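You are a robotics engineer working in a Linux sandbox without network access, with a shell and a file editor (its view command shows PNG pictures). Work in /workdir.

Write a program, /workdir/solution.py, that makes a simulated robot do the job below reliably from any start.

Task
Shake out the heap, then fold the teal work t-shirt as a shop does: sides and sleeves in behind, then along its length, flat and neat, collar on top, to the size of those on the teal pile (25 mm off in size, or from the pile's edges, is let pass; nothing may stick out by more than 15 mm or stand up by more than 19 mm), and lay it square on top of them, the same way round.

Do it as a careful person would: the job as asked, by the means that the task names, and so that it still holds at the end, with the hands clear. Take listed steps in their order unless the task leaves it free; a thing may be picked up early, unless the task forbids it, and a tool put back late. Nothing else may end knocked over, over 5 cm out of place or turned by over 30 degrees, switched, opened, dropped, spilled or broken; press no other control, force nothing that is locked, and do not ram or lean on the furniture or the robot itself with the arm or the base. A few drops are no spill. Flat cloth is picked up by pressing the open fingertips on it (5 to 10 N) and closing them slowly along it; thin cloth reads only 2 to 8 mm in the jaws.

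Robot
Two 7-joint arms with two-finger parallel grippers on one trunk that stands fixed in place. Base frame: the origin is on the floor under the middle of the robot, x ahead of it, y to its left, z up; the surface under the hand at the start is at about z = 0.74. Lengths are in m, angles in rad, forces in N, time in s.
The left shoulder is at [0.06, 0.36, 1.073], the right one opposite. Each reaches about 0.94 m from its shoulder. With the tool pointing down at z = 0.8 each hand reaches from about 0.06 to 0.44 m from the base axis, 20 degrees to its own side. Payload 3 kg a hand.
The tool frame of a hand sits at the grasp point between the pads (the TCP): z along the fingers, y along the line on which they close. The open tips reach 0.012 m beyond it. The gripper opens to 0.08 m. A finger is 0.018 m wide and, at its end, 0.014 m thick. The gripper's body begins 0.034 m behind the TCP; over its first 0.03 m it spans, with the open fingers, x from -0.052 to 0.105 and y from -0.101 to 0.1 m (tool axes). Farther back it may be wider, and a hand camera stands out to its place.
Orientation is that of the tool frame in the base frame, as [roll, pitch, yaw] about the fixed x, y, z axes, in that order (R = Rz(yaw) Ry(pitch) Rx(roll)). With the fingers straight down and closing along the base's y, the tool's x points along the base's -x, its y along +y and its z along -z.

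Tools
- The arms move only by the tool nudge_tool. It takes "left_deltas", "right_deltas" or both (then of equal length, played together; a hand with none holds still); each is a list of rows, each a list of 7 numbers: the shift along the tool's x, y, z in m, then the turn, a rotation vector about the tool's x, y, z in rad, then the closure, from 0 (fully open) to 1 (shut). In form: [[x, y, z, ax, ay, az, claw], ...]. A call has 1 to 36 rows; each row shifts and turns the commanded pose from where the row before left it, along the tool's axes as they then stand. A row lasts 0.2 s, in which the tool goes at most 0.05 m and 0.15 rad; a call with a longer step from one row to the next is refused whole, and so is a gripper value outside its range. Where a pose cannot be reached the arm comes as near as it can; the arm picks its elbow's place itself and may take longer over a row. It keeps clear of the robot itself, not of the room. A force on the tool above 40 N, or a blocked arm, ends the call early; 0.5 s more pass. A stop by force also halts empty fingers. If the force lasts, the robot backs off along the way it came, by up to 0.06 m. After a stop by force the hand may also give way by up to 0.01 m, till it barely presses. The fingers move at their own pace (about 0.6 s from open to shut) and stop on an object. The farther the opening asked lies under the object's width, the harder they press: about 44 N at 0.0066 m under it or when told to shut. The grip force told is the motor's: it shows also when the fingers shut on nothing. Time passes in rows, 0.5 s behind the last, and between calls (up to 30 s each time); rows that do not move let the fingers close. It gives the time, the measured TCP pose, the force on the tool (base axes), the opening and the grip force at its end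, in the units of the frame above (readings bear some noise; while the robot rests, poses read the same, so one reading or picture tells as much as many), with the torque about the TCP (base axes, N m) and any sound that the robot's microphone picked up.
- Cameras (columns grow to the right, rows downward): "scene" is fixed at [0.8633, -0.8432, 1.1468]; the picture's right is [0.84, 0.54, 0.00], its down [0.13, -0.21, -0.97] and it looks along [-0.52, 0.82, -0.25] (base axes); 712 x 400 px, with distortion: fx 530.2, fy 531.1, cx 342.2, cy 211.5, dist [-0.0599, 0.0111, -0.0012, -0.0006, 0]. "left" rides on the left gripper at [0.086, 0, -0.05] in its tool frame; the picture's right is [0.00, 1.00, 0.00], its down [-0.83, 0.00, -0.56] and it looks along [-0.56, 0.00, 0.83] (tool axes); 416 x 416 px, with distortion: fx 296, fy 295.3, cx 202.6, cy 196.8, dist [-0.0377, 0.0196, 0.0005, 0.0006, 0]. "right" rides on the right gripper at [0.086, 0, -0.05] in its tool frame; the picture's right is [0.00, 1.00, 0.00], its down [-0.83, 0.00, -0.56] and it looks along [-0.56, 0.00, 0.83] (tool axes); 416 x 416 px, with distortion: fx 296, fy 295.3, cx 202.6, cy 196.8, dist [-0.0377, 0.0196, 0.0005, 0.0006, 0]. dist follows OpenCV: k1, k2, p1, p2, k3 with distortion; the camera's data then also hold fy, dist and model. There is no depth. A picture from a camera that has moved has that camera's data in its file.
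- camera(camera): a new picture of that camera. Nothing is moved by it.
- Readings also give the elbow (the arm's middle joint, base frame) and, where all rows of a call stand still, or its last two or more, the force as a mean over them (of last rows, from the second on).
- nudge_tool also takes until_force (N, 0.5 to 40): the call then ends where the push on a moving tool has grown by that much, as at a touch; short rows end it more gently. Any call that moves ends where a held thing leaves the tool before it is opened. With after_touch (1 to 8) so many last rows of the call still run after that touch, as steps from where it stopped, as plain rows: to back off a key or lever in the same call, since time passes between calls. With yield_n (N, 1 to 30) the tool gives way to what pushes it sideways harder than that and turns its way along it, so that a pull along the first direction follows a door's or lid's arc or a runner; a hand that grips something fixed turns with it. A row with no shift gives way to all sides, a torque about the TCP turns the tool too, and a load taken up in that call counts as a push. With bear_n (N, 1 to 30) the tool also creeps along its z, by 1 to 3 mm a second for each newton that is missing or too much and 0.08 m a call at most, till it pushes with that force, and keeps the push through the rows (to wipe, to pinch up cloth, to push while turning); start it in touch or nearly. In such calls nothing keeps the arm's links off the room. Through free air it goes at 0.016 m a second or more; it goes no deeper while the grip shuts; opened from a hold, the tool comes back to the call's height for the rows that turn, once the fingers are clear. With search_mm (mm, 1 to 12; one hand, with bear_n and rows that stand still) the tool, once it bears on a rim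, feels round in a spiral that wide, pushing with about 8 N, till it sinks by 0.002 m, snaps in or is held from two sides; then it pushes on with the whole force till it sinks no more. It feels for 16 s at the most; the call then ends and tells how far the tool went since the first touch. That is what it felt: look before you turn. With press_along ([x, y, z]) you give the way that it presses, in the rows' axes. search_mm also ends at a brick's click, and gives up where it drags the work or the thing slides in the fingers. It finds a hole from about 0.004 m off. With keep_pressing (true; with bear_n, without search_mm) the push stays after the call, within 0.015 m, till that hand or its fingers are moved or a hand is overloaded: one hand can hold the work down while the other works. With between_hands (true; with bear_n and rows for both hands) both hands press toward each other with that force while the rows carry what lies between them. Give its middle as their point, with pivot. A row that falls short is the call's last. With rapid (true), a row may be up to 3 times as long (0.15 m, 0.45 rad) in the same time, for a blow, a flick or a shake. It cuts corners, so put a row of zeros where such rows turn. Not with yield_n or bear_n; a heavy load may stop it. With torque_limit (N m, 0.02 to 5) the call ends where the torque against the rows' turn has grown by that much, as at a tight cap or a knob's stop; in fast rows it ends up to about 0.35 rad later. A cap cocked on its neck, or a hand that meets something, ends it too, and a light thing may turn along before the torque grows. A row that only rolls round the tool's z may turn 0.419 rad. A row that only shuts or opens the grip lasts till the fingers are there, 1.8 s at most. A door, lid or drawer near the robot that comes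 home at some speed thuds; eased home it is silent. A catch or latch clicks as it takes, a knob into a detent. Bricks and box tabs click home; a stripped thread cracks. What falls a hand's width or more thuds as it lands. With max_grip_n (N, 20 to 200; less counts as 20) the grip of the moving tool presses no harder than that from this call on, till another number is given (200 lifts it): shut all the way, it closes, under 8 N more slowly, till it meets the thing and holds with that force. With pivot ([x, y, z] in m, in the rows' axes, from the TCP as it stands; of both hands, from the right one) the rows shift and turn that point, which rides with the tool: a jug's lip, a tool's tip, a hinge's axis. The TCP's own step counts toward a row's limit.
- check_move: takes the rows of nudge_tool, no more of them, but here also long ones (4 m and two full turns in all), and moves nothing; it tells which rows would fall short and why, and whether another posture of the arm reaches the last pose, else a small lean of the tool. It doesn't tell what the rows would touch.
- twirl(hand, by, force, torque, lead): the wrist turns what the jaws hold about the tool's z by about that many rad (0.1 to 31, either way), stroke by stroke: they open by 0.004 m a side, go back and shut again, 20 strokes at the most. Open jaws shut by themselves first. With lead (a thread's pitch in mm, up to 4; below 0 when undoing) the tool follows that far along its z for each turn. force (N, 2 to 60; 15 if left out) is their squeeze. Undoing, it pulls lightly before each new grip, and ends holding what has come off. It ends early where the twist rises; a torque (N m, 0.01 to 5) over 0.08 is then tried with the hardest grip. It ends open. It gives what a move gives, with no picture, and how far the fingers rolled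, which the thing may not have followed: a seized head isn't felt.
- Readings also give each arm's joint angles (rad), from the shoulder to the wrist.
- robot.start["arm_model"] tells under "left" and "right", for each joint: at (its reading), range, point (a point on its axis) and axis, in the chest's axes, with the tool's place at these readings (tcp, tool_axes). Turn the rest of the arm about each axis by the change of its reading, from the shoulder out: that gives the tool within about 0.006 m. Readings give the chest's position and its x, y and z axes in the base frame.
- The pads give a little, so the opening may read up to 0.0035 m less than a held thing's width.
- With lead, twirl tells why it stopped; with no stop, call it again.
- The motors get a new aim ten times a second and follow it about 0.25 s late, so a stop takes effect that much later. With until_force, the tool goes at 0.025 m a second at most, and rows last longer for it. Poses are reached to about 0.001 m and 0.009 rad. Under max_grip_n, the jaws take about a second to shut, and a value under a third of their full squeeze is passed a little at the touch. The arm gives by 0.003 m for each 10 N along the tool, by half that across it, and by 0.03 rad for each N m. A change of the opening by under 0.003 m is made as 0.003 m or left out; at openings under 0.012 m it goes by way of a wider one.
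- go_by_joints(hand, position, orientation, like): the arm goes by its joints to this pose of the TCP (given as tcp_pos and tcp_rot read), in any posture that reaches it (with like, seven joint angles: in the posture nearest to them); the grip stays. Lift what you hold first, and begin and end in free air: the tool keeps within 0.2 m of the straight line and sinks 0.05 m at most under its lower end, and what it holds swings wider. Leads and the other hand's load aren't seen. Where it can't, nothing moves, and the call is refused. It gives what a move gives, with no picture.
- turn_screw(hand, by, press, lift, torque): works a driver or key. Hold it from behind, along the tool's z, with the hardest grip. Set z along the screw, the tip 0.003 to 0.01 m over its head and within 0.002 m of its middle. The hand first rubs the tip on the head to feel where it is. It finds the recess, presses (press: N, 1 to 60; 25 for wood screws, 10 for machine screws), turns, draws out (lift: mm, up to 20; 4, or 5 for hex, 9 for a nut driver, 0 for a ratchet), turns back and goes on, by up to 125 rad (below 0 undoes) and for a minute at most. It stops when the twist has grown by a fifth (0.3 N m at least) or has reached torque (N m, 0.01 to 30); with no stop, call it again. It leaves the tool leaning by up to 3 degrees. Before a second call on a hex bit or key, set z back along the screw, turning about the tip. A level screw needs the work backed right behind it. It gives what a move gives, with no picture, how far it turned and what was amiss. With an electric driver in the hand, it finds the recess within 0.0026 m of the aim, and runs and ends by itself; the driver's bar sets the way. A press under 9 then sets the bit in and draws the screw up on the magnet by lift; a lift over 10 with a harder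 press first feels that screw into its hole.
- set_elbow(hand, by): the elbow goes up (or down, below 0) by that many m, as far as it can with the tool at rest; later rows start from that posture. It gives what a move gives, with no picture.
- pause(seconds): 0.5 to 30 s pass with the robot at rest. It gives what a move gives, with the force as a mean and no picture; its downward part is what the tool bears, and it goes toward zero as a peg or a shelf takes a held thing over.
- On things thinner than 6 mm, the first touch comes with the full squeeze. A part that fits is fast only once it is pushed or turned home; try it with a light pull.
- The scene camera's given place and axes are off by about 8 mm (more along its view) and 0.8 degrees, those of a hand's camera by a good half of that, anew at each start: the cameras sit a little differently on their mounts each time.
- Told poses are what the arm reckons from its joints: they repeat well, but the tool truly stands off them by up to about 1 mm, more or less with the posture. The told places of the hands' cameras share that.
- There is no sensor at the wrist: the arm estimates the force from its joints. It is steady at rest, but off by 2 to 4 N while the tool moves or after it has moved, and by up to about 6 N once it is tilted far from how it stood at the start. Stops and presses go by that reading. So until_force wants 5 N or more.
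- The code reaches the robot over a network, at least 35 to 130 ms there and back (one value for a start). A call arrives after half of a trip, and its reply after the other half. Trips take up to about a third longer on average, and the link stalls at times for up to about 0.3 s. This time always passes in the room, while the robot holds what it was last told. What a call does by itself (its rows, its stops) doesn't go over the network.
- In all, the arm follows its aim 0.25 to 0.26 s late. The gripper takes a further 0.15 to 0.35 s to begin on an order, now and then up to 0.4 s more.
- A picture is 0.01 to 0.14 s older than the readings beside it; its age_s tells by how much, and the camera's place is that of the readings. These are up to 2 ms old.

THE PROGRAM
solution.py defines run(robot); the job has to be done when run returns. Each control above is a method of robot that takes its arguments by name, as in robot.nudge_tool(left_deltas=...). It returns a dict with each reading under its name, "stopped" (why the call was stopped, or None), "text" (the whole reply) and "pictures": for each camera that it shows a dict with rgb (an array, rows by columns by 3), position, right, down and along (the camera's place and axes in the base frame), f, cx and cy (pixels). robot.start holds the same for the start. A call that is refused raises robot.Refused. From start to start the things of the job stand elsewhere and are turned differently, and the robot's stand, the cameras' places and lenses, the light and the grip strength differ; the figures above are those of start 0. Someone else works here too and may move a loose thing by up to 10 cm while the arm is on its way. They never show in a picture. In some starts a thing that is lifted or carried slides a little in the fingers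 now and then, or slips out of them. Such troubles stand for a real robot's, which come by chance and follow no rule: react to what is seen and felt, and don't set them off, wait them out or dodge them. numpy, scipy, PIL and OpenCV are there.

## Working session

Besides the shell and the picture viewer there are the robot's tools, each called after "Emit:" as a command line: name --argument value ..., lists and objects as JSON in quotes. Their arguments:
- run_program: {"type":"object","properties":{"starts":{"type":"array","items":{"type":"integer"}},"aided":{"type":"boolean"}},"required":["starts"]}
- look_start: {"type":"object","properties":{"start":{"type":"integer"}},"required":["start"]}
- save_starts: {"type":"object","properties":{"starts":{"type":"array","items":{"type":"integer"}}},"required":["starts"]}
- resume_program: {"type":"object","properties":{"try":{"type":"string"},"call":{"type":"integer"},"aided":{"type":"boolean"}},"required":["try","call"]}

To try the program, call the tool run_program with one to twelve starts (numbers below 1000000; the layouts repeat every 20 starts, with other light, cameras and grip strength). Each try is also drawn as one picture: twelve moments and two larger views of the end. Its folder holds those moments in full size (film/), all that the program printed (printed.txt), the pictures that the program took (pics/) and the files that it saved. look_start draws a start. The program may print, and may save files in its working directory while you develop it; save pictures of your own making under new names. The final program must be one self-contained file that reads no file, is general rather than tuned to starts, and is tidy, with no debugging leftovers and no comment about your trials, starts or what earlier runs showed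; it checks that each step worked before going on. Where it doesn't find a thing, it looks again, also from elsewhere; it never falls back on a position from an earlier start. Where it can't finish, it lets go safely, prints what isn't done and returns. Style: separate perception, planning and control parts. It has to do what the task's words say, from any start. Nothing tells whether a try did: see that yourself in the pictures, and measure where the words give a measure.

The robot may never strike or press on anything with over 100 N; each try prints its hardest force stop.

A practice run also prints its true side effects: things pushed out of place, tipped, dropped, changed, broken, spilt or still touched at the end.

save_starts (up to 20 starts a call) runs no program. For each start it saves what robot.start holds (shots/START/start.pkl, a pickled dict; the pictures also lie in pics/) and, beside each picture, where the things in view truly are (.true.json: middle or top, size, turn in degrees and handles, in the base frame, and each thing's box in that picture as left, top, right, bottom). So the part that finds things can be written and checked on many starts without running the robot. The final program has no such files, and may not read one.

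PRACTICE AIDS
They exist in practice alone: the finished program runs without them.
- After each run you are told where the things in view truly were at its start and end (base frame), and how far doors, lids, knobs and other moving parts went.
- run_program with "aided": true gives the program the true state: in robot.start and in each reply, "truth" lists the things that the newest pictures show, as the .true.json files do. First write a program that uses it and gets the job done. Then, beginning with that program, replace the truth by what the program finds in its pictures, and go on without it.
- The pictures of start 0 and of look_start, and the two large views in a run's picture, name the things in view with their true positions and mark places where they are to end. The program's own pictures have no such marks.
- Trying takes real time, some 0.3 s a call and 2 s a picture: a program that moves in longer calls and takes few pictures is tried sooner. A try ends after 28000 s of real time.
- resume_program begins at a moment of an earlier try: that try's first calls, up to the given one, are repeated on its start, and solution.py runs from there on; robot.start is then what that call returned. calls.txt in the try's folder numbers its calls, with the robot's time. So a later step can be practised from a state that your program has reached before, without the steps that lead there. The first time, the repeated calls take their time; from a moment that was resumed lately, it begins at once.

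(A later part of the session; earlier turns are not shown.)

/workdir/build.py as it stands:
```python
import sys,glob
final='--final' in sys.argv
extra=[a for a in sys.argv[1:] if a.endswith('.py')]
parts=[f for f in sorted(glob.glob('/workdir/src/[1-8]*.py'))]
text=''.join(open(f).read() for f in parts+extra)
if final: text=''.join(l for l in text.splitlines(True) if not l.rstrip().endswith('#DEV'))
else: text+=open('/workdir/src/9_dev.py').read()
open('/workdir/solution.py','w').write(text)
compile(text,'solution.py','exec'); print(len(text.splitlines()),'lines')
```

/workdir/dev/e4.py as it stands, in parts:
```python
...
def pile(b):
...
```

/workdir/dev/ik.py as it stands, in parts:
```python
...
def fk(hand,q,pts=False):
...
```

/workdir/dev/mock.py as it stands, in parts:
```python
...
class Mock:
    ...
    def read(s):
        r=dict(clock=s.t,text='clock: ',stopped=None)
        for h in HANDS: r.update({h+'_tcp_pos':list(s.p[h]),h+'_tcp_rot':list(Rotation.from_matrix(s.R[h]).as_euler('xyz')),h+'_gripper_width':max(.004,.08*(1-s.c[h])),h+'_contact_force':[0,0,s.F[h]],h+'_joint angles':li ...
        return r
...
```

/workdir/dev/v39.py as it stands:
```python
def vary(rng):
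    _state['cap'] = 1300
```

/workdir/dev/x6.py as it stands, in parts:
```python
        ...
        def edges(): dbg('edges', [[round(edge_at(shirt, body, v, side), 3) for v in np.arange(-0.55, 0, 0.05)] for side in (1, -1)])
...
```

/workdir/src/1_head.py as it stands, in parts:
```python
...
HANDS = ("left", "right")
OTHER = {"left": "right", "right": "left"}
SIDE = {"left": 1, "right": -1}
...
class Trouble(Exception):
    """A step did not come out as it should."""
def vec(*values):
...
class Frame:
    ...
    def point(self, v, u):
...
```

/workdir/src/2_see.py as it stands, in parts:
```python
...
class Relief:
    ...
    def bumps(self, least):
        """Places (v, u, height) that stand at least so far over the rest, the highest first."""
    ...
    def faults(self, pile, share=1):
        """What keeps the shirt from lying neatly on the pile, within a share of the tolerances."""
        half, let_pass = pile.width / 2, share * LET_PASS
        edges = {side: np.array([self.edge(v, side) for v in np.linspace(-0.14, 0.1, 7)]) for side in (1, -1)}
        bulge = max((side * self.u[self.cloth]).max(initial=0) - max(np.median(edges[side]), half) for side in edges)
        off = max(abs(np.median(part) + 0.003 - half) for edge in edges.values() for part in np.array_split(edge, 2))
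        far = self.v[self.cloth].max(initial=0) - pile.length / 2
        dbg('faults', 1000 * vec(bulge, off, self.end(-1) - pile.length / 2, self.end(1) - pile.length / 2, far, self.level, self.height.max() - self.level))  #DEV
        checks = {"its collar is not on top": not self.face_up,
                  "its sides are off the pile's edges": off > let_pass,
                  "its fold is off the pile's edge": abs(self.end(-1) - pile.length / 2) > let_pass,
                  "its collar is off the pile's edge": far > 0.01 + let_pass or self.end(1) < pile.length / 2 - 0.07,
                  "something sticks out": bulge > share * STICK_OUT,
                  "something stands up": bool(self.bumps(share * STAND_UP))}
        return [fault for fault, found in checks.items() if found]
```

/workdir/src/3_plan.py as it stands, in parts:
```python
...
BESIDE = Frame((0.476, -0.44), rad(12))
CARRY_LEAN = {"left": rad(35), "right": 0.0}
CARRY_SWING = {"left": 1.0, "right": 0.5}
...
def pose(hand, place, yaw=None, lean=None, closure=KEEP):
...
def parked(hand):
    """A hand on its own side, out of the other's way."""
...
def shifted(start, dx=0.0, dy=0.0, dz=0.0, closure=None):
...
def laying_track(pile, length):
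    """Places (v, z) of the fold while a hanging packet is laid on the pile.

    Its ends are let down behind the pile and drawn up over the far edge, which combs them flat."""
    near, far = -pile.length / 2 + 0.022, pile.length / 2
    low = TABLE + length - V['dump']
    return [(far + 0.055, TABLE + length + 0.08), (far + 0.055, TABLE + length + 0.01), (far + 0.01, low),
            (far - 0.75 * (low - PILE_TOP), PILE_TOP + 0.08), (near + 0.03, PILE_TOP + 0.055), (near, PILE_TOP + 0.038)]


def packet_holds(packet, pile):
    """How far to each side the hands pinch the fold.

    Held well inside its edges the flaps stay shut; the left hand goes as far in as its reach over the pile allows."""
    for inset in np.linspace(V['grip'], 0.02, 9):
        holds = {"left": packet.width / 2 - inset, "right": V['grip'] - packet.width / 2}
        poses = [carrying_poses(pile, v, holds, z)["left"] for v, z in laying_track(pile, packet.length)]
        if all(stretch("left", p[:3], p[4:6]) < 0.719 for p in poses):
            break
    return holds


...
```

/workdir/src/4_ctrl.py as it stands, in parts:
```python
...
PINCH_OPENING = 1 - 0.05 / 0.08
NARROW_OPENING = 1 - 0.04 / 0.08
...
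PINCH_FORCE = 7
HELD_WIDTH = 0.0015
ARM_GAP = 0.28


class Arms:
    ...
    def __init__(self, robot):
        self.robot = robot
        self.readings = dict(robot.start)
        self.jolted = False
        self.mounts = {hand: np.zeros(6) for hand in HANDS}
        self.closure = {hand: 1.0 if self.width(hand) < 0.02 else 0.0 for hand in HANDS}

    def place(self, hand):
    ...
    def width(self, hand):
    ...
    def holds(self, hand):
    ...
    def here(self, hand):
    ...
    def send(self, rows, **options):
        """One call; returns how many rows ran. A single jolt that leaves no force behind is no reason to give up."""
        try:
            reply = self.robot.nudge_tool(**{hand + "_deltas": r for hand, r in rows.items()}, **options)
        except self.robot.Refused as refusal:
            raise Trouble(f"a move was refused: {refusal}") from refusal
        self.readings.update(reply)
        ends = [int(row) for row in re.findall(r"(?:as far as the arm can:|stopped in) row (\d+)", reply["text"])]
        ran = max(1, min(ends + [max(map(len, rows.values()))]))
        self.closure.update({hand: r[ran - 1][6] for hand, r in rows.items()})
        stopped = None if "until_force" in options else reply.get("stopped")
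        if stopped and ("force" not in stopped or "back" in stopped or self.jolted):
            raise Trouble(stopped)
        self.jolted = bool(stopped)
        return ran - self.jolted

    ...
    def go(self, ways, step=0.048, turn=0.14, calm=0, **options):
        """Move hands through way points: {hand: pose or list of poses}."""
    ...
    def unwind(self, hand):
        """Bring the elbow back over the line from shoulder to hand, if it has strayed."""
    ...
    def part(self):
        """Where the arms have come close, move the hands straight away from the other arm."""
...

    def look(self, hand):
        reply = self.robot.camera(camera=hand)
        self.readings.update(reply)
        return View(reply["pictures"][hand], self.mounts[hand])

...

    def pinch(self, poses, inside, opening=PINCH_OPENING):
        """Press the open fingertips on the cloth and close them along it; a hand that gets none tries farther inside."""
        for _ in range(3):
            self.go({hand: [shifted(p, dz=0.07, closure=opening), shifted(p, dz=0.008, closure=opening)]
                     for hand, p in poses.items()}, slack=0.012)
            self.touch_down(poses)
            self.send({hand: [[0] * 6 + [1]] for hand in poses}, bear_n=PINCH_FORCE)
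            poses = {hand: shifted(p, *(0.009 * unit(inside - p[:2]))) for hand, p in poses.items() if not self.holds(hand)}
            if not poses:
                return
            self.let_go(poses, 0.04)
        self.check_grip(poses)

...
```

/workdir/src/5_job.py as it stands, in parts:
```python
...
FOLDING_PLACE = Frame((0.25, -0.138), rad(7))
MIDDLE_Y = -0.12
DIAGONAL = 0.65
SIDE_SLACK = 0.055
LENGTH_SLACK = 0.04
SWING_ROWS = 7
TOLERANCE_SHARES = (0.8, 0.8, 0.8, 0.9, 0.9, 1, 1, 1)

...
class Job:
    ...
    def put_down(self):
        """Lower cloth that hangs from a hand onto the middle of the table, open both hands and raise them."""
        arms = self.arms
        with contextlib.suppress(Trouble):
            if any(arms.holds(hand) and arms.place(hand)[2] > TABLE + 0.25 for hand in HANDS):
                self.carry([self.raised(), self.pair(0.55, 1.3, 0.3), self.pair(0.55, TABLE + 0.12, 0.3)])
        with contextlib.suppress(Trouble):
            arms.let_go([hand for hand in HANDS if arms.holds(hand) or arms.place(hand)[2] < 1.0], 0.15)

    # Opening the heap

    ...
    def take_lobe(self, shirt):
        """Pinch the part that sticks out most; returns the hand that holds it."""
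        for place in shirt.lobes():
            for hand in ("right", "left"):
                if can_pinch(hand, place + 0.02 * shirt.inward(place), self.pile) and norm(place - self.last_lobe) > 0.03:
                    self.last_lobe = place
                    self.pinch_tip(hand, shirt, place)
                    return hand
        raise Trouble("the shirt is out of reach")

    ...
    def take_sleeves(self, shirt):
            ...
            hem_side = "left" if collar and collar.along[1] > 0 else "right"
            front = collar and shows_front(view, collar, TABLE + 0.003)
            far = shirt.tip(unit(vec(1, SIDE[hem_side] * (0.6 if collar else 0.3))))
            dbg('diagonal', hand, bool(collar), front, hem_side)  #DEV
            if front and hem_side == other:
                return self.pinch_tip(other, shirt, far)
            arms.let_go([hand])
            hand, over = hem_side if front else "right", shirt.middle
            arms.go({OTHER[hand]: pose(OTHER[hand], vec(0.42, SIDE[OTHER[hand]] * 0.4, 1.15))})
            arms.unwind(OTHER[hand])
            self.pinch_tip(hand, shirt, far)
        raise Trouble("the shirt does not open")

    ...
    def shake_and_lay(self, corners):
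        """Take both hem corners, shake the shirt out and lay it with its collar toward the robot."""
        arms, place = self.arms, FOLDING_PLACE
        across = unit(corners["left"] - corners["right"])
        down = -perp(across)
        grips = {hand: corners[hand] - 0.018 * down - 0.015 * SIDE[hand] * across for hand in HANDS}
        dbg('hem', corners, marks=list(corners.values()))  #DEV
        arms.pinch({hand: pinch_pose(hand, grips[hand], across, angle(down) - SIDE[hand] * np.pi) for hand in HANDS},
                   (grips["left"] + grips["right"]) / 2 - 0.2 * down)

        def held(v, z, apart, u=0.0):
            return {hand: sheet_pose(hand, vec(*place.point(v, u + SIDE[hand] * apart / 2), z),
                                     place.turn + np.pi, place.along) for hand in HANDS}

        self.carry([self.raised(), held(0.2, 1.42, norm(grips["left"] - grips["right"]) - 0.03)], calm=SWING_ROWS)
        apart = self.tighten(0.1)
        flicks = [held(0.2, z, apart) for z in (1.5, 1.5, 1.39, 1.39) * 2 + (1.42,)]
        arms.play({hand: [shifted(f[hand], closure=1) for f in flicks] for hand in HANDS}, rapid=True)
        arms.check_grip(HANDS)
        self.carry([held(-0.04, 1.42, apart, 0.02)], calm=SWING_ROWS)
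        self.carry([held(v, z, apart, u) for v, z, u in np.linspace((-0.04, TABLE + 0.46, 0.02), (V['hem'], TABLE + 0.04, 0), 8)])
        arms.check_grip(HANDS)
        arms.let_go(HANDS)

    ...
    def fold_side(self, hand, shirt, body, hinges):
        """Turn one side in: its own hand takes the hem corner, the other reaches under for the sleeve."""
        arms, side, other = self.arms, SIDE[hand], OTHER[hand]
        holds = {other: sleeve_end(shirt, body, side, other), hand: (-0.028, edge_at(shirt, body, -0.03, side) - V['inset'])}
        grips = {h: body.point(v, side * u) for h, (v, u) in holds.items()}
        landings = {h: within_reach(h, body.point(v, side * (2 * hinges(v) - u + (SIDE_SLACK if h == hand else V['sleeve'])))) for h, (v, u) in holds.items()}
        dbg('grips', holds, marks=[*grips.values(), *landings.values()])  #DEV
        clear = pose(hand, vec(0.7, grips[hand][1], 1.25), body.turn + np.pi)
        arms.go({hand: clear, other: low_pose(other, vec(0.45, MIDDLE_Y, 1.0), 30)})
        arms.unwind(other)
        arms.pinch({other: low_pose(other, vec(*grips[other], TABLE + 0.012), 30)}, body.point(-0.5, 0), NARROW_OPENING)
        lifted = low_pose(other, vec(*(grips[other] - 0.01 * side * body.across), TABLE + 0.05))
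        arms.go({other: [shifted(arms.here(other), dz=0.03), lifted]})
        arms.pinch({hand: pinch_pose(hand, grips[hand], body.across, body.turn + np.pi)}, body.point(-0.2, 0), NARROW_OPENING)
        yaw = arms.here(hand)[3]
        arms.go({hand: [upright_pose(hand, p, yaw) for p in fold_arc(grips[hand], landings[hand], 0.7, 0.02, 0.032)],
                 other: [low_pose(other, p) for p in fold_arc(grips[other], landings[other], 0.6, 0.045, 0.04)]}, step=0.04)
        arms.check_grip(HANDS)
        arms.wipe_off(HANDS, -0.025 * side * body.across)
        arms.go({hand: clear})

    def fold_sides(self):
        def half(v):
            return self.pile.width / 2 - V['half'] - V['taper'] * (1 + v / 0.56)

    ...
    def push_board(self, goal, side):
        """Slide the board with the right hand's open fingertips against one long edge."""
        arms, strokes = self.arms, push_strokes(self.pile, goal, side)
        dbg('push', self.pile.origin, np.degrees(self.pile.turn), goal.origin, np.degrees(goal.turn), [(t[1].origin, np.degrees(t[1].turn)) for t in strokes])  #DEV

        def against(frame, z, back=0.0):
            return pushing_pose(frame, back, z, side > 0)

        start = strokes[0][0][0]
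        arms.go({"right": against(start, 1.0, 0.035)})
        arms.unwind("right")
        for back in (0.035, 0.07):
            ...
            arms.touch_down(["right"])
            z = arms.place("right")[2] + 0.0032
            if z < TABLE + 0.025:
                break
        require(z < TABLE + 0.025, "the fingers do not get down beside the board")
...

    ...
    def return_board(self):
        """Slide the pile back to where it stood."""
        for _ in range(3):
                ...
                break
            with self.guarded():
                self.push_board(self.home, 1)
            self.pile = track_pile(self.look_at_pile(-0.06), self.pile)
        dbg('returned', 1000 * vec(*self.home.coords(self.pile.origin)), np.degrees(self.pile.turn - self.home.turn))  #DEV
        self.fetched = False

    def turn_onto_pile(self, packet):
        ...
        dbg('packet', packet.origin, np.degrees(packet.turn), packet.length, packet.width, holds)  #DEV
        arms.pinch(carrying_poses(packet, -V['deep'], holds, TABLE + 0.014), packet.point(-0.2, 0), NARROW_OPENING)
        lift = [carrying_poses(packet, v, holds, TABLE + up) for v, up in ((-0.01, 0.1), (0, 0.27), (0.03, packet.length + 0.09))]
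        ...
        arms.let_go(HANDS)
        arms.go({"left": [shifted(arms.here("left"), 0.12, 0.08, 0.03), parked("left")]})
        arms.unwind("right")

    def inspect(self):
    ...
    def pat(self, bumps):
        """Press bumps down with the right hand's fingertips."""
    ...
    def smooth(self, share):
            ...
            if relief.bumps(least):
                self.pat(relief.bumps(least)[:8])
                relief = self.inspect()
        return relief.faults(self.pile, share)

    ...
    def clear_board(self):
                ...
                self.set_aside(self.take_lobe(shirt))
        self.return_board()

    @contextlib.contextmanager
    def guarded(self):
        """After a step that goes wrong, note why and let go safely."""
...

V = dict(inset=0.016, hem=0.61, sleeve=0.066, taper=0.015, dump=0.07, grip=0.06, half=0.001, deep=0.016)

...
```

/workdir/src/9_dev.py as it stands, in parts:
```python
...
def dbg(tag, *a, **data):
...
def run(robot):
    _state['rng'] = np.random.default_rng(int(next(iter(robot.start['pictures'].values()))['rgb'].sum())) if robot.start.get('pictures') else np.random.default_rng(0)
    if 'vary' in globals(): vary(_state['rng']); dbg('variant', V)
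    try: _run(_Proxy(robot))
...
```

```bash
cd /workdir; grep -n -B4 -A1 "other arm" runs/039_start106/log.txt | cut -c1-220 | head -40; echo ....; grep -n -B6 -A3 "other arm" runs/039_start109/log.txt | cut -c1-220 | head -40; grep -E "\* (edges|packet|length fold|landing|laid)" runs/039_start10[02379]/log.txt | cut -c1-220
```

```text
305-#118 withdraw<stack t=298.0 real=2048  
306-    r p=[ 0.55  -0.62   1.102] F=[-0.1, -0.3, -0.5] w=0.05 q=[1.5, 0.0, -2.0, 2.0, -0.0, 1.2, 0.0]
307-#119 withdraw<stack t=298.8 real=2048  
308-    l p=[ 0.315 -0.409  0.922] F=[0.7, -0.5, 1.5] w=0.05 q=[1.0, 0.8, 0.3, 1.5, -0.4, 0.2, 0.1]
309:    NOTE left hand out of reach, approached as far as the arm can: row 1 (row 1: the arm would meet the other arm; short by 0.046 m and 0.07 rad)
310-#120 withdraw<stack t=299.5 real=2049  
311-    l p=[ 0.315 -0.409  0.922] F=[0.6, -0.2, 1.2] w=0.05 q=[1.0, 0.8, 0.3, 1.5, -0.4, 0.2, 0.1]
312:    NOTE left hand out of reach, approached as far as the arm can: row 1 (row 1: the arm would meet the other arm; short by 0.05 m and 0.14 rad)
313-#121 withdraw<stack t=300.3 real=2049  
314-    l p=[ 0.315 -0.409  0.922] F=[0.6, -0.1, 1.2] w=0.05 q=[1.0, 0.8, 0.3, 1.5, -0.4, 0.2, 0.1]
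315:    NOTE left hand out of reach, approached as far as the arm can: row 1 (row 1: the arm would meet the other arm; short by 0.05 m and 0.157 rad)
316-#122 withdraw<stack t=301.1 real=2051  
317-    l p=[ 0.315 -0.409  0.922] F=[0.6, -0.2, 1.3] w=0.05 q=[1.0, 0.8, 0.3, 1.5, -0.4, 0.2, 0.1]
318:    NOTE left hand out of reach, approached as far as the arm can: row 1 (row 1: the arm would meet the other arm; short by 0.05 m and 0.157 rad)
319-#123 withdraw<stack t=301.8 real=2051  
320-    l p=[ 0.315 -0.409  0.922] F=[0.6, -0.2, 1.2] w=0.05 q=[1.0, 0.8, 0.3, 1.5, -0.4, 0.2, 0.1]
321:    NOTE left hand out of reach, approached as far as the arm can: row 1 (row 1: the arm would meet the other arm; short by 0.05 m and 0.157 rad)
322-#124 withdraw<stack t=302.6 real=2052  
323-    l p=[ 0.315 -0.409  0.922] F=[0.6, -0.2, 1.2] w=0.05 q=[1.0, 0.8, 0.3, 1.5, -0.4, 0.2, 0.1]
324:    NOTE left hand out of reach, approached as far as the arm can: row 1 (row 1: the arm would meet the other arm; short by 0.05 m and 0.157 rad)
325-#125 withdraw<stack t=303.3 real=2052  
326-    l p=[ 0.315 -0.409  0.922] F=[0.7, -0.1, 1.2] w=0.05 q=[1.0, 0.8, 0.3, 1.5, -0.4, 0.2, 0.1]
327:    NOTE left hand out of reach, approached as far as the arm can: row 1 (row 1: the arm would meet the other arm; short by 0.05 m and 0.157 rad)
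328-#126 withdraw<stack t=304.1 real=2053  
329-    l p=[ 0.315 -0.409  0.922] F=[0.6, -0.1, 1.2] w=0.05 q=[1.0, 0.8, 0.3, 1.5, -0.4, 0.2, 0.1]
330:    NOTE left hand out of reach, approached as far as the arm can: row 1 (row 1: the arm would meet the other arm; short by 0.05 m and 0.157 rad)
331-#127 withdraw<stack t=304.9 real=2053  
332-    l p=[ 0.315 -0.409  0.922] F=[0.5, -0.2, 1.3] w=0.05 q=[1.0, 0.8, 0.3, 1.5, -0.4, 0.2, 0.1]
333:    NOTE left hand out of reach, approached as far as the arm can: row 1 (row 1: the arm would meet the other arm; short by 0.05 m and 0.157 rad)
334-#128 withdraw<stack t=305.6 real=2054  
335-    l p=[ 0.315 -0.409  0.922] F=[0.5, -0.2, 1.2] w=0.05 q=[1.0, 0.8, 0.3, 1.5, -0.4, 0.2, 0.1]
336:    NOTE left hand out of reach, approached as far as the arm can: row 1 (row 1: the arm would meet the other arm; short by 0.05 m and 0.157 rad)
337-#129 withdraw<stack t=306.4 real=2055  
338-    l p=[ 0.315 -0.409  0.922] F=[0.6, -0.1, 1.2] w=0.05 q=[1.0, 0.8, 0.3, 1.5, -0.4, 0.2, 0.1]
339:    NOTE left hand out of reach, approached as far as the arm can: row 1 (row 1: the arm would meet the other arm; short by 0.05 m and 0.157 rad)
340-#130 withdraw<stack t=307.2 real=2055  
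341-    l p=[ 0.315 -0.409  0.922] F=[0.6, -0.1, 1.1] w=0.05 q=[1.0, 0.8, 0.3, 1.5, -0.4, 0.2, 0.1]
342:    NOTE left hand out of reach, approached as far as the arm can: row 1 (row 1: the arm would meet the other arm; short by 0.05 m and 0.157 rad)
343-#131 withdraw<stack t=307.9 real=2056  
344-    l p=[ 0.315 -0.409  0.922] F=[0.5, -0.2, 1.1] w=0.05 q=[1.0, 0.8, 0.3, 1.5, -0.4, 0.2, 0.1]
....
510-    r p=[0.651 0.117 0.764] F=[-1.2, 0.8, 6.3] w=0.0501 q=[0.4, 1.2, 0.5, 1.1, -0.5, 1.0, -1.1]
511-#212 pinch<pinch_tip t=477.2 real=2545  
512-    r p=[0.65  0.118 0.761] F=[-0.5, 0.4, 7.1] w=0.0039 q=[0.4, 1.2, 0.5, 1.1, -0.5, 1.0, -1.1]
513-#213 hang<take_sleeves t=480.8 real=2564  
514-    l p=[0.456 0.069 1.311] F=[0.9, -1.3, 1.5] w=0.0798 q=[0.5, -0.2, 0.0, 1.7, 0.3, 1.7, 0.3] 
515-    r p=[0.543 0.031 1.056] F=[-0.7, 1.0, 0.6] w=0.0039 q=[0.3, 0.2, 0.4, 2.0, -0.1, 0.9, 0.0]
516:    NOTE right hand out of reach, approached as far as the arm can: row 14 (row 14: the arm would meet the other arm; short by 0.031 m and 0.07 rad)
517-#214 hang<take_sleeves t=481.9 real=2569  
518-    l p=[0.451 0.093 1.295] F=[2.4, -1.2, 1.4] w=0.0798 q=[0.5, -0.3, -0.0, 1.8, 0.4, 1.6, 0.2] 
519-    r p=[0.541 0.023 1.086] F=[-1.0, 0.5, 0.5] w=0.0039 q=[0.3, 0.1, 0.4, 2.0, -0.1, 0.8, 0.1]
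520:    NOTE right hand out of reach, approached as far as the arm can: row 1 (row 1: the arm would meet the other arm; short by 0.019 m and 0.052 rad)
521-#215 hang<take_sleeves t=485.3 real=2585  
522-    l p=[0.382 0.392 1.093] F=[3.3, 0.7, -0.3] w=0.0798 q=[0.4, -1.0, -0.9, 2.8, 0.3, 1.1, -1.7] 
523-    r p=[ 0.519 -0.139  1.6  ] F=[-1.4, 1.3, -0.2] w=0.0037 q=[0.3, -0.5, 0.1, 1.8, 0.2, 0.4, -0.1]
runs/039_start100/log.txt:  * edges [[302, 310, 286, 258, 237, 238, 236, 234, 235, 236, 234, 232], [283, 275, 259, 242, 233, 235, 238, 237, 236, 236, 233, 224]]
runs/039_start100/log.txt:  * edges [[269, 269, 244, 216, 195, 195, 194, 192, 190, 189, 187, 185], [187, 188, 191, 192, 194, 194, 194, 193, 191, 189, 187, 184]]
runs/039_start100/log.txt:  * edges [[141, 142, 139, 139, 139, 138, 136, 134, 133, 130, 131, 129], [129, 131, 133, 135, 137, 137, 137, 137, 135, 131, 129, 127]]
runs/039_start100/log.txt:  * length fold -0.317 -0.090
runs/039_start100/log.txt:  * landing [-0.504  0.004] -1.117
runs/039_start100/log.txt:  * packet [ 0.579 -0.121] 8.752 0.368 0.275 {left: 0.088, right: -0.078}
runs/039_start100/log.txt:  * laid [132, 132, 144, 128, 134, 140] 0.088
runs/039_start100/log.txt:  * laid [136, 138, 146, 130, 140, 140] 0.089
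runs/039_start102/log.txt:  * edges [[296, 310, 285, 256, 236, 237, 239, 236, 236, 236, 237, 235], [294, 284, 264, 245, 235, 237, 237, 237, 238, 238, 235, 228]]
runs/039_start102/log.txt:  * edges [[251, 273, 248, 217, 194, 194, 192, 192, 190, 187, 186, 182], [186, 190, 193, 192, 194, 193, 193, 192, 190, 187, 185, 186]]
runs/039_start102/log.txt:  * edges [[139, 142, 139, 139, 142, 143, 138, 139, 139, 138, 136, 135], [127, 132, 135, 137, 139, 140, 141, 141, 139, 135, 137, 134]]
runs/039_start102/log.txt:  * length fold -0.318 -0.090
runs/039_start102/log.txt:  * landing [-0.506  0.004] -1.133
runs/039_start102/log.txt:  * packet [ 0.578 -0.117] 9.367 0.368 0.294 {left: 0.087, right: -0.087}
runs/039_start102/log.txt:  * laid [130, 134, 134, 136, 136, 136] 0.090
runs/039_start102/log.txt:  * laid [130, 134, 140, 138, 142, 136] 0.090
runs/039_start102/log.txt:  * laid [130, 134, 138, 136, 144, 134] 0.090
runs/039_start103/log.txt:  * edges [[301, 349, 327, 300, 234, 236, 235, 236, 235, 234, 234, 225], [294, 282, 266, 248, 234, 236, 235, 236, 236, 235, 233, 226]]
runs/039_start103/log.txt:  * edges [[253, 314, 293, 265, 195, 195, 194, 193, 191, 190, 189, 183], [176, 180, 185, 188, 196, 195, 194, 194, 192, 188, 191, 189]]
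runs/039_start103/log.txt:  * edges [[138, 136, 137, 135, 137, 136, 134, 132, 130, 127, 127, 117], [122, 125, 130, 131, 136, 136, 135, 134, 131, 126, 128, 124]]
runs/039_start103/log.txt:  * length fold -0.318 -0.090
runs/039_start103/log.txt:  * landing [-0.506  0.005] -1.637
runs/039_start103/log.txt:  * packet [ 0.578 -0.118] 7.075 0.364 0.274 {left: 0.087, right: -0.077}
runs/039_start103/log.txt:  * laid [124, 132, 140, 132, 128, 122] 0.087
runs/039_start103/log.txt:  * laid [132, 136, 144, 134, 130, 120] 0.088
runs/039_start107/log.txt:  * edges [[298, 316, 287, 261, 237, 237, 236, 236, 234, 234, 234, 230], [292, 280, 262, 244, 235, 236, 236, 234, 234, 236, 232, 229]]
runs/039_start107/log.txt:  * edges [[250, 270, 242, 216, 189, 189, 188, 187, 183, 182, 181, 178], [174, 179, 181, 183, 187, 189, 188, 186, 184, 181, 183, 179]]
runs/039_start107/log.txt:  * edges [[145, 142, 138, 136, 136, 135, 134, 131, 130, 129, 124, 118], [126, 128, 130, 131, 135, 135, 135, 132, 129, 126, 127, 123]]
runs/039_start107/log.txt:  * length fold -0.318 -0.090
runs/039_start107/log.txt:  * landing [-0.506  0.006] -1.970
runs/039_start107/log.txt:  * packet [ 0.573 -0.119] 7.331 0.360 0.284 {left: 0.082, right: -0.082}
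runs/039_start107/log.txt:  * laid [136, 140, 150, 126, 142, 130] 0.087
runs/039_start107/log.txt:  * laid [136, 142, 154, 128, 142, 130] 0.088
runs/039_start107/log.txt:  * laid [138, 144, 152, 126, 142, 130] 0.087
runs/039_start107/log.txt:  * laid [0, 0, 0, 0, 0, 0] 0.000
runs/039_start107/log.txt:  * edges [[317, 316, 283, 257, 235, 235, 236, 236, 237, 235, 230, 224], [254, 275, 262, 248, 237, 237, 236, 235, 233, 233, 233, 228]]
runs/039_start107/log.txt:  * edges [[266, 281, 248, 218, 194, 193, 190, 188, 187, 186, 186, 179], [178, 179, 180, 183, 188, 192, 192, 192, 189, 184, 185, 186]]
runs/039_start107/log.txt:  * edges [[139, 137, 136, 136, 136, 136, 133, 131, 127, 121, 118, 117], [136, 134, 132, 133, 135, 134, 133, 133, 127, 120, 119, 117]]
runs/039_start107/log.txt:  * length fold -0.318 -0.085
runs/039_start107/log.txt:  * landing [-0.511  0.001] -0.273
runs/039_start107/log.txt:  * packet [ 0.571 -0.103] 4.124 0.362 0.272 {left: 0.076, right: -0.076}
runs/039_start107/log.txt:  * laid [120, 132, 138, 132, 128, 128] 0.085
runs/039_start107/log.txt:  * laid [124, 132, 136, 134, 132, 130] 0.086
runs/039_start109/log.txt:  * edges [[272, 336, 325, 285, 241, 232, 232, 230, 228, 226, 224, 219], [275, 263, 248, 232, 229, 232, 233, 231, 228, 225, 224, 224]]
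runs/039_start109/log.txt:  * edges [[239, 298, 280, 241, 199, 197, 197, 196, 195, 192, 193, 188], [182, 184, 188, 191, 194, 198, 199, 196, 195, 190, 194, 188]]
runs/039_start109/log.txt:  * edges [[148, 145, 144, 143, 142, 139, 137, 135, 133, 131, 132, 131], [127, 128, 131, 134, 135, 138, 140, 138, 135, 128, 133, 123]]
runs/039_start109/log.txt:  * length fold -0.316 -0.105
runs/039_start109/log.txt:  * landing [-0.486  0.007] -2.181
runs/039_start109/log.txt:  * packet [ 0.592 -0.126] 11.218 0.370 0.282 {left: 0.096, right: -0.081}
runs/039_start109/log.txt:  * laid [120, 160, 154, 136, 156, 156] 0.093
runs/039_start109/log.txt:  * laid [120, 168, 156, 140, 158, 154] 0.094
runs/039_start109/log.txt:  * laid [118, 168, 158, 140, 156, 156] 0.094
runs/039_start109/log.txt:  * laid [0, 0, 0, 0, 0, 0] 0.000
runs/039_start109/log.txt:  * edges [[306, 302, 279, 251, 235, 237, 238, 236, 236, 237, 240, 238], [292, 287, 265, 247, 235, 237, 237, 237, 238, 238, 238, 232]]
runs/039_start109/log.txt:  * edges [[252, 257, 232, 204, 187, 187, 186, 184, 185, 183, 184, 180], [177, 179, 182, 183, 186, 187, 185, 186, 185, 182, 186, 184]]
runs/039_start109/log.txt:  * edges [[138, 134, 132, 134, 135, 136, 134, 133, 131, 130, 124, 119], [132, 133, 135, 134, 135, 136, 135, 133, 129, 127, 127, 125]]
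runs/039_start109/log.txt:  * length fold -0.316 -0.090
runs/039_start109/log.txt:  * landing [-0.501  0.   ] -0.284
runs/039_start109/log.txt:  * packet [ 0.581 -0.103] 5.906 0.365 0.273 {left: 0.077, right: -0.077}
runs/039_start109/log.txt:  * laid [130, 134, 150, 128, 126, 130] 0.086
runs/039_start109/log.txt:  * laid [130, 134, 146, 130, 126, 130] 0.087
```

```bash
cd /workdir; python3 - <<'E'
import re
def sub(path, pairs):
    t=open(path).read()
    for a,b in pairs:
        assert t.count(a)==1,(path,a,t.count(a))
        t=t.replace(a,b)
    open(path,'w').write(t)
sub('src/4_ctrl.py',[
("        self.jolted = False\n        self.mounts","        self.jolted = False\n        self.hindered = 0\n        self.mounts"),
("""        stopped = None if "until_force" in options else reply.get("stopped")
""","""        self.hindered = self.hindered + 1 if "other arm" in reply["text"] else 0
        if self.hindered > 3:
            raise Trouble("the arms are in each other's way")
        stopped = None if "until_force" in options else reply.get("stopped")
"""),
("""    def look(self, hand):
""","""    def park(self, *hands):
        \"\"\"Take hands to their own sides, out of each other's way.\"\"\"
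        for _ in range(3):
            with contextlib.suppress(Trouble):
                self.go({hand: parked(hand) for hand in hands})
                break
            self.part()
        for hand in hands:
            self.unwind(hand)

    def look(self, hand):
"""),
("""    def pinch(self, poses, inside, opening=PINCH_OPENING):
        \"\"\"Press the open fingertips on the cloth and close them along it; a hand that gets none tries farther inside.\"\"\"
        for _ in range(3):
""","""    def pinch(self, poses, inside, opening=PINCH_OPENING, wanted=HELD_WIDTH):
        \"\"\"Press the open fingertips on the cloth and close them along it; a hand that gets too little tries farther inside.\"\"\"
        for least in (wanted, wanted, HELD_WIDTH):
"""),
("for hand, p in poses.items() if not self.holds(hand)}","for hand, p in poses.items() if self.width(hand) <= least}"),
("HELD_WIDTH = 0.0015\n","HELD_WIDTH = 0.0015\nALL_LAYERS = 0.0035\n"),
])
sub('src/5_job.py',[
("TOLERANCE_SHARES = (0.8, 0.8, 0.8, 0.9, 0.9, 1, 1, 1)","TOLERANCE_SHARES = (0.85, 0.85, 0.85, 0.9, 0.9, 1, 1, 1)"),
("""open both hands and raise them.\"\"\"
        arms = self.arms
""","""open both hands and take them away.\"\"\"
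        arms = self.arms
        if arms.hindered:
            arms.part()
"""),
("""arms.place(hand)[2] < 1.0], 0.15)
""","""arms.place(hand)[2] < 1.0], 0.15)
        arms.park(*HANDS)
"""),
("""                    self.last_lobe = place
""","""                    self.last_lobe = place
                    self.arms.park(OTHER[hand])
"""),
("""            arms.go({OTHER[hand]: pose(OTHER[hand], vec(0.42, SIDE[OTHER[hand]] * 0.4, 1.15))})
            arms.unwind(OTHER[hand])
""","""            arms.park(OTHER[hand])
"""),
("""            z = arms.place("right")[2] + 0.0032
""","""            z = arms.place("right")[2] + 0.0032
            arms.go({"right": shifted(arms.here("right"), dz=0.005)})
"""),
("packet.point(-0.2, 0), NARROW_OPENING)","packet.point(-0.2, 0), NARROW_OPENING, ALL_LAYERS)"),
("""        arms.go({"left": [shifted(arms.here("left"), 0.12, 0.08, 0.03), parked("left")]})
        arms.unwind("right")
""","""        with self.guarded():
            arms.go({"left": [shifted(arms.here("left"), 0.12, 0.08, 0.03), parked("left")]})
            arms.unwind("right")
"""),
("""                self.pat(relief.bumps(least)[:8])
""","""                with self.guarded():
                    self.pat(relief.bumps(least)[:8])
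"""),
("""                self.return_board()
            self.arms.go({hand: pose(hand, vec(0.42, 0.4 * SIDE[hand], 1.2)) for hand in HANDS})
""","""                self.return_board()
        self.arms.park(*HANDS)
"""),
("taper=0.015","taper=0.022"),("half=0.001","half=-0.004"),
])
sub('src/2_see.py',[("max(np.median(edges[side]), half) for side in edges","np.median(edges[side]) for side in edges")])
E
sed -n 1,30p dev/ik.py; grep -n "def dbg" -r dev/*.py | head
```

```text
exec(open('/workdir/dev/t2.py').read())
_S=pickle.load(open(sorted(glob.glob('/workdir/shots/*/start.pkl'))[0],'rb')); AM=_S['arm_model']; CH=vec(0,0,1.073)
def fk(hand,q,pts=False):
    m=AM[hand]; R=np.eye(3); t=np.zeros(3); P=[];A=[]
    for k in range(7):
        p=R@np.array(m['point'][k])+t; a=R@unit(m['axis'][k]); P.append(p+CH); A.append(a)
        r=Rotation.from_rotvec(a*(q[k]-m['at'][k])).as_matrix(); R=r@R; t=r@(t-p)+p
    return R@np.array(m['tcp'])+t+CH, R@np.array(m['tool_axes']).T, np.array(P), np.array(A)
def ik(hand,p,q):
    q=np.array(q,float); lo,hi=np.array(AM[hand]['range']).T; G=tool_axes(p[3],p[4:6])
    for it in range(60):
        x,R,P,A=fk(hand,q); e=np.r_[p[:3]-x,0.3*Rotation.from_matrix(G@R.T).as_rotvec()]
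        if norm(e)<2e-4: break
        J=np.c_[np.cross(A,x-P),0.3*A].T; free=np.ones(7)
        for _ in range(2):
            Jf=J*free; dq=Jf.T@np.linalg.solve(Jf@Jf.T+1e-4*np.eye(6),e); free=free*((q+dq>lo)&(q+dq<hi))
        q=np.clip(q+dq*min(1,0.3/max(norm(dq),1e-9)),lo,hi)
    return q,norm(e)
def follow(hand,way,q=None,show=True):
    q=np.array(AM[hand]['at']) if q is None else q; x,R,_,_=fk(hand,q)
    lean=unit(R[:2,2])*np.arccos(np.clip(-R[2,2],-1,1)); lv=tool_axes(0,lean); yaw=np.arctan2(-R[:,0]@lv[:,1],R[:,0]@lv[:,0]); g=azimuth(hand,x)+SIDE[hand]*q[6]
    now=vec(*x,g+wrap(yaw-g),*lean,0); out=[]
    for w in way:
        worst=0
        for p in interpolate({hand:now},{hand:[w]},.05,.15)[hand]: q,e=ik(hand,p,q); worst=max(worst,e)
        now=np.nan_to_num(w); out.append((q,worst))
        if show: print(hand,w[:3],'yaw %4.0f lean %3.0f'%(np.degrees(w[3]),np.degrees(norm(w[4:6]))),np.round(q,2),'err %.3f'%worst)
    return out
dev/f3.py:2:def dbg(*a,**k): print('   ',*a,end='')
dev/t2.py:4:def dbg(*a,**k): pass
dev/t3.py:2:def dbg(*a,**k): print(*a)
```

```bash
cd /workdir; python3 - <<'E'
def sub(path, pairs):
    t=open(path).read()
    for a,b,*n in pairs:
        assert t.count(a)==(n[0] if n else 1),(path,a,t.count(a))
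        t=t.replace(a,b)
    open(path,'w').write(t)
sub('src/3_plan.py',[
("V['dump']","COMB_DEPTH"),("V['grip']","FOLD_INSET",2),
("CARRY_LEAN = {","COMB_DEPTH = 0.07\nFOLD_INSET = 0.06\nCARRY_LEAN = {"),
])
sub('src/5_job.py',[
("V['inset']","0.016"),("V['hem']","HEM_PLACE"),("V['sleeve']","SLEEVE_SLACK"),("-V['deep']","-0.016"),
("self.pile.width / 2 - V['half'] - V['taper'] * (1 + v / 0.56)","self.pile.width / 2 + 0.004 - TAPER * (1 + v / 0.56)"),
("V = dict(inset=0.016, hem=0.61, sleeve=0.066, taper=0.022, dump=0.07, grip=0.06, half=-0.004, deep=0.016)\n\n\n",""),
("MIDDLE_Y = -0.12\n","HEM_PLACE = 0.61\nMIDDLE_Y = -0.12\n"),
("SIDE_SLACK = 0.055\n","TAPER = 0.022\nSIDE_SLACK = 0.055\nSLEEVE_SLACK = 0.066\n"),
])
sub('src/9_dev.py',[("; dbg('variant', V)","")])
sub('dev/mock.py',[("h+'_joint angles':list(s.q[h])})","h+'_joint angles':list(s.q[h]),h+'_elbow':list(fk(h,s.q[h])[2][3])})"),
("h+'_contact_force':[0,0,s.F[h]]","h+'_contact_force':[0,0,s.F[h]]")])
E
grep -n "V\[" src/*.py; python3 build.py dev/v39.py && time python3 dev/mock.py runs/039_start100 2>&1 | tail -20; grep -E "\* (TROUBLE|FAULTS|faults|returned|neckline)" /tmp/mock/log.txt
```

```text
1493 lines
The shirt lies folded on the pile.
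clock 315.7999999999999
  * neckline 0.881
  * neckline 0.170
  * neckline 0.994
  * neckline 0.975
  * faults [12.     8.759  1.445 -4.555  5.445 23.429 10.082]
  * FAULTS []
  * returned [-9.875  4.233] -0.016
real	0m16.214s
user	0m14.321s
sys	0m1.599s
```

Emit:
run_program --starts '[112,113,114,115,116,117,118,119,120,121,122,123]' --aided false

```text
start 112: the program ran to its end; ended at 982 s after 429 calls; force stops 0; side effects: none; picture: runs/041_start112/film.png
truly, at the start (base frame, m): teal work t-shirt middle [0.519, -0.235, 0.781], its own corners (two of the hem, then the upper outer ends) [[0.424, -0.248, 0.749], [0.527, -0.213, 0.741], [0.433, -0.342, 0.748], [0.444, -0.171, 0.741]], the middle of its top edge [0.625, -0.269, 0.744], 12% lying open; folded teal t-shirt middle [0.523, -0.676, 0.778], turned -91.0 degrees; folded teal t-shirt middle [0.528, -0.687, 0.758], turned -94.0 degrees; laundry board middle [0.523, -0.682, 0.744], turned -92.0 degrees
truly, at the end (base frame, m): teal work t-shirt middle [0.507, -0.665, 0.8], its own corners (two of the hem, then the upper outer ends) [[0.641, -0.592, 0.791], [0.632, -0.793, 0.796], [0.617, -0.776, 0.802], [0.594, -0.587, 0.806]], the middle of its top edge [0.696, -0.647, 0.79], 31% lying open
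The shirt lies folded on the pile.

start 113: the program ran to its end; ended at 978 s after 413 calls; force stops 0; side effects: none; picture: runs/041_start113/film.png
truly, at the start (base frame, m): teal work t-shirt middle [0.531, -0.265, 0.781], its own corners (two of the hem, then the upper outer ends) [[0.626, -0.252, 0.749], [0.523, -0.287, 0.741], [0.617, -0.158, 0.748], [0.606, -0.329, 0.741]], the middle of its top edge [0.425, -0.231, 0.744], 12% lying open; folded teal t-shirt middle [0.528, -0.678, 0.778], turned -92.0 degrees; folded teal t-shirt middle [0.533, -0.689, 0.758], turned -94.0 degrees; laundry board middle [0.528, -0.684, 0.744], turned -93.0 degrees
truly, at the end (base frame, m): teal work t-shirt middle [0.51, -0.682, 0.799], its own corners (two of the hem, then the upper outer ends) [[0.666, -0.587, 0.794], [0.608, -0.82, 0.794], [0.623, -0.817, 0.795], [0.587, -0.643, 0.793]], the middle of its top edge [0.699, -0.664, 0.79], 31% lying open
The shirt lies folded on the pile.

start 114: the program ran to its end; ended at 926 s after 408 calls; force stops 0; side effects: none; picture: runs/041_start114/film.png
truly, at the start (base frame, m): teal work t-shirt middle [0.519, -0.235, 0.781], its own corners (two of the hem, then the upper outer ends) [[0.424, -0.248, 0.749], [0.527, -0.213, 0.741], [0.433, -0.342, 0.748], [0.444, -0.171, 0.741]], the middle of its top edge [0.625, -0.269, 0.744], 12% lying open; folded teal t-shirt middle [0.513, -0.711, 0.778], turned -107.0 degrees; folded teal t-shirt middle [0.513, -0.712, 0.758], turned -109.0 degrees; laundry board middle [0.511, -0.717, 0.744], turned -108.0 degrees
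truly, at the end (base frame, m): teal work t-shirt middle [0.488, -0.708, 0.8], its own corners (two of the hem, then the upper outer ends) [[0.649, -0.696, 0.793], [0.604, -0.81, 0.796], [0.551, -0.799, 0.805], [0.579, -0.712, 0.793]], the middle of its top edge [0.657, -0.761, 0.79], 28% lying open
The shirt lies folded on the pile.

start 115: the program ran to its end; ended at 768 s after 306 calls; force stops 0; side effects: none; picture: runs/041_start115/film.png
truly, at the start (base frame, m): teal work t-shirt middle [0.519, -0.235, 0.781], its own corners (two of the hem, then the upper outer ends) [[0.424, -0.248, 0.749], [0.527, -0.213, 0.741], [0.433, -0.342, 0.748], [0.444, -0.171, 0.741]], the middle of its top edge [0.625, -0.269, 0.744], 12% lying open; folded teal t-shirt middle [0.474, -0.72, 0.778], turned -89.0 degrees; folded teal t-shirt middle [0.48, -0.728, 0.758], turned -92.0 degrees; laundry board middle [0.474, -0.725, 0.744], turned -91.0 degrees
truly, at the end (base frame, m): teal work t-shirt middle [0.457, -0.717, 0.799], its own corners (two of the hem, then the upper outer ends) [[0.591, -0.637, 0.795], [0.595, -0.806, 0.793], [0.552, -0.799, 0.798], [0.561, -0.645, 0.803]], the middle of its top edge [0.645, -0.718, 0.79], 30% lying open
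Setback: the shirt does not open
The shirt lies folded on the pile.

start 116: the program ran to its end; ended at 394 s after 174 calls; force stops 0; side effects: none; picture: runs/041_start116/film.png
truly, at the start (base frame, m): teal work t-shirt middle [0.519, -0.235, 0.781], its own corners (two of the hem, then the upper outer ends) [[0.424, -0.248, 0.749], [0.527, -0.213, 0.741], [0.433, -0.342, 0.748], [0.444, -0.171, 0.741]], the middle of its top edge [0.625, -0.27, 0.744], 12% lying open; folded teal t-shirt middle [0.528, -0.682, 0.778], turned -90.0 degrees; folded teal t-shirt middle [0.533, -0.691, 0.758], turned -93.0 degrees; laundry board middle [0.528, -0.687, 0.744], turned -92.0 degrees
truly, at the end (base frame, m): teal work t-shirt middle [0.511, -0.678, 0.8], its own corners (two of the hem, then the upper outer ends) [[0.675, -0.624, 0.796], [0.634, -0.748, 0.798], [0.596, -0.755, 0.804], [0.596, -0.655, 0.794]], the middle of its top edge [0.688, -0.7, 0.79], 29% lying open
The shirt lies folded on the pile.

start 117: the program ran to its end; ended at 1039 s after 440 calls; force stops 0; side effects: none; picture: runs/041_start117/film.png
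truly, at the start (base frame, m): teal work t-shirt middle [0.531, -0.265, 0.781], its own corners (two of the hem, then the upper outer ends) [[0.626, -0.252, 0.749], [0.523, -0.287, 0.741], [0.617, -0.158, 0.748], [0.606, -0.329, 0.741]], the middle of its top edge [0.425, -0.231, 0.744], 12% lying open; folded teal t-shirt middle [0.508, -0.745, 0.778], turned -80.0 degrees; folded teal t-shirt middle [0.513, -0.744, 0.758], turned -83.0 degrees; laundry board middle [0.51, -0.751, 0.744], turned -81.0 degrees
truly, at the end (base frame, m): teal work t-shirt middle [0.48, -0.746, 0.8], its own corners (two of the hem, then the upper outer ends) [[0.625, -0.638, 0.803], [0.629, -0.789, 0.797], [0.572, -0.797, 0.807], [0.569, -0.696, 0.795]], the middle of its top edge [0.657, -0.733, 0.79], 29% lying open
Setback: the hem does not lie out
The shirt lies folded on the pile.

start 118: the program ran to its end; ended at 1301 s after 535 calls; force stops 0; side effects: tee board was pushed out of place; picture: runs/041_start118/film.png
truly, at the start (base frame, m): teal work t-shirt middle [0.531, -0.265, 0.781], its own corners (two of the hem, then the upper outer ends) [[0.626, -0.252, 0.749], [0.523, -0.287, 0.741], [0.617, -0.158, 0.748], [0.606, -0.329, 0.741]], the middle of its top edge [0.425, -0.231, 0.744], 12% lying open; folded teal t-shirt middle [0.469, -0.703, 0.778], turned -87.0 degrees; folded teal t-shirt middle [0.474, -0.708, 0.758], turned -90.0 degrees; laundry board middle [0.47, -0.708, 0.744], turned -89.0 degrees
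truly, at the end (base frame, m): teal work t-shirt middle [0.435, -0.129, 0.754], its own corners (two of the hem, then the upper outer ends) [[0.454, -0.07, 0.79], [0.462, -0.179, 0.784], [0.344, -0.189, 0.758], [0.351, -0.105, 0.763]], the middle of its top edge [0.251, -0.146, 0.734], 28% lying open; folded teal t-shirt middle [0.472, -0.453, 0.778], turned -77.0 degrees; folded teal t-shirt middle [0.476, -0.455, 0.758], turned -79.0 degrees; laundry board middle [0.473, -0.458, 0.744], turned -78.0 degrees

start 119: the program ran to its end; ended at 968 s after 412 calls; force stops 0; side effects: none; picture: runs/041_start119/film.png
truly, at the start (base frame, m): teal work t-shirt middle [0.531, -0.265, 0.781], its own corners (two of the hem, then the upper outer ends) [[0.626, -0.252, 0.749], [0.523, -0.287, 0.741], [0.617, -0.158, 0.748], [0.606, -0.329, 0.741]], the middle of its top edge [0.425, -0.231, 0.744], 12% lying open; folded teal t-shirt middle [0.493, -0.711, 0.778], turned -95.0 degrees
truly, at the end (base frame, m): teal work t-shirt middle [0.483, -0.72, 0.8], its own corners (two of the hem, then the upper outer ends) [[0.627, -0.637, 0.795], [0.607, -0.8, 0.795], [0.576, -0.816, 0.801], [0.576, -0.684, 0.804]], the middle of its top edge [0.668, -0.727, 0.79], 30% lying open
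Setback: the right hand cannot get at the shirt's tip
The shirt lies folded on the pile.

start 120: the program ran to its end; ended at 416 s after 179 calls; force stops 0; side effects: none; picture: runs/041_start120/film.png
truly, at the start (base frame, m): teal work t-shirt middle [0.519, -0.235, 0.781], its own corners (two of the hem, then the upper outer ends) [[0.424, -0.248, 0.749], [0.527, -0.213, 0.741], [0.433, -0.342, 0.748], [0.444, -0.171, 0.741]], the middle of its top edge [0.625, -0.269, 0.744], 12% lying open; folded teal t-shirt middle [0.501, -0.737, 0.778], turned -94.0 degrees; folded teal t-shirt middle [0.506, -0.751, 0.758], turned -97.0 degrees; laundry board middle [0.501, -0.743, 0.744], turned -95.0 degrees
truly, at the end (base frame, m): teal work t-shirt middle [0.491, -0.729, 0.798], its own corners (two of the hem, then the upper outer ends) [[0.63, -0.575, 0.769], [0.596, -0.884, 0.794], [0.587, -0.826, 0.793], [0.551, -0.706, 0.793]], the middle of its top edge [0.672, -0.729, 0.79], 32% lying open
The shirt lies folded on the pile.

start 121: the program ran to its end; ended at 917 s after 393 calls; force stops 0; side effects: none; picture: runs/041_start121/film.png
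truly, at the start (base frame, m): teal work t-shirt middle [0.531, -0.265, 0.781], its own corners (two of the hem, then the upper outer ends) [[0.626, -0.252, 0.749], [0.523, -0.287, 0.741], [0.617, -0.158, 0.748], [0.606, -0.329, 0.741]], the middle of its top edge [0.425, -0.231, 0.744], 12% lying open
truly, at the end (base frame, m): teal work t-shirt middle [0.52, -0.748, 0.799], its own corners (two of the hem, then the upper outer ends) [[0.642, -0.6, 0.794], [0.663, -0.83, 0.793], [0.633, -0.817, 0.798], [0.595, -0.7, 0.804]], the middle of its top edge [0.699, -0.722, 0.79], 31% lying open
The shirt lies folded on the pile.

start 122: the program ran to its end; ended at 387 s after 174 calls; force stops 0; side effects: none; picture: runs/041_start122/film.png
truly, at the start (base frame, m): teal work t-shirt middle [0.519, -0.235, 0.781], its own corners (two of the hem, then the upper outer ends) [[0.424, -0.248, 0.749], [0.527, -0.213, 0.741], [0.433, -0.342, 0.748], [0.444, -0.171, 0.741]], the middle of its top edge [0.625, -0.269, 0.744], 12% lying open
truly, at the end (base frame, m): teal work t-shirt middle [0.497, -0.741, 0.8], its own corners (two of the hem, then the upper outer ends) [[0.645, -0.691, 0.793], [0.633, -0.808, 0.796], [0.593, -0.838, 0.798], [0.573, -0.668, 0.802]], the middle of its top edge [0.679, -0.748, 0.79], 29% lying open
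The shirt lies folded on the pile.

start 123: the program ran to its end; ended at 398 s after 176 calls; force stops 0; side effects: none; picture: runs/041_start123/film.png
truly, at the start (base frame, m): teal work t-shirt middle [0.519, -0.235, 0.781], its own corners (two of the hem, then the upper outer ends) [[0.424, -0.248, 0.749], [0.527, -0.213, 0.741], [0.433, -0.342, 0.748], [0.444, -0.171, 0.741]], the middle of its top edge [0.625, -0.269, 0.744], 12% lying open
truly, at the end (base frame, m): teal work t-shirt middle [0.495, -0.684, 0.8], its own corners (two of the hem, then the upper outer ends) [[0.663, -0.615, 0.796], [0.592, -0.81, 0.797], [0.58, -0.77, 0.798], [0.59, -0.666, 0.8]], the middle of its top edge [0.67, -0.718, 0.79], 30% lying open
The shirt lies folded on the pile.
```

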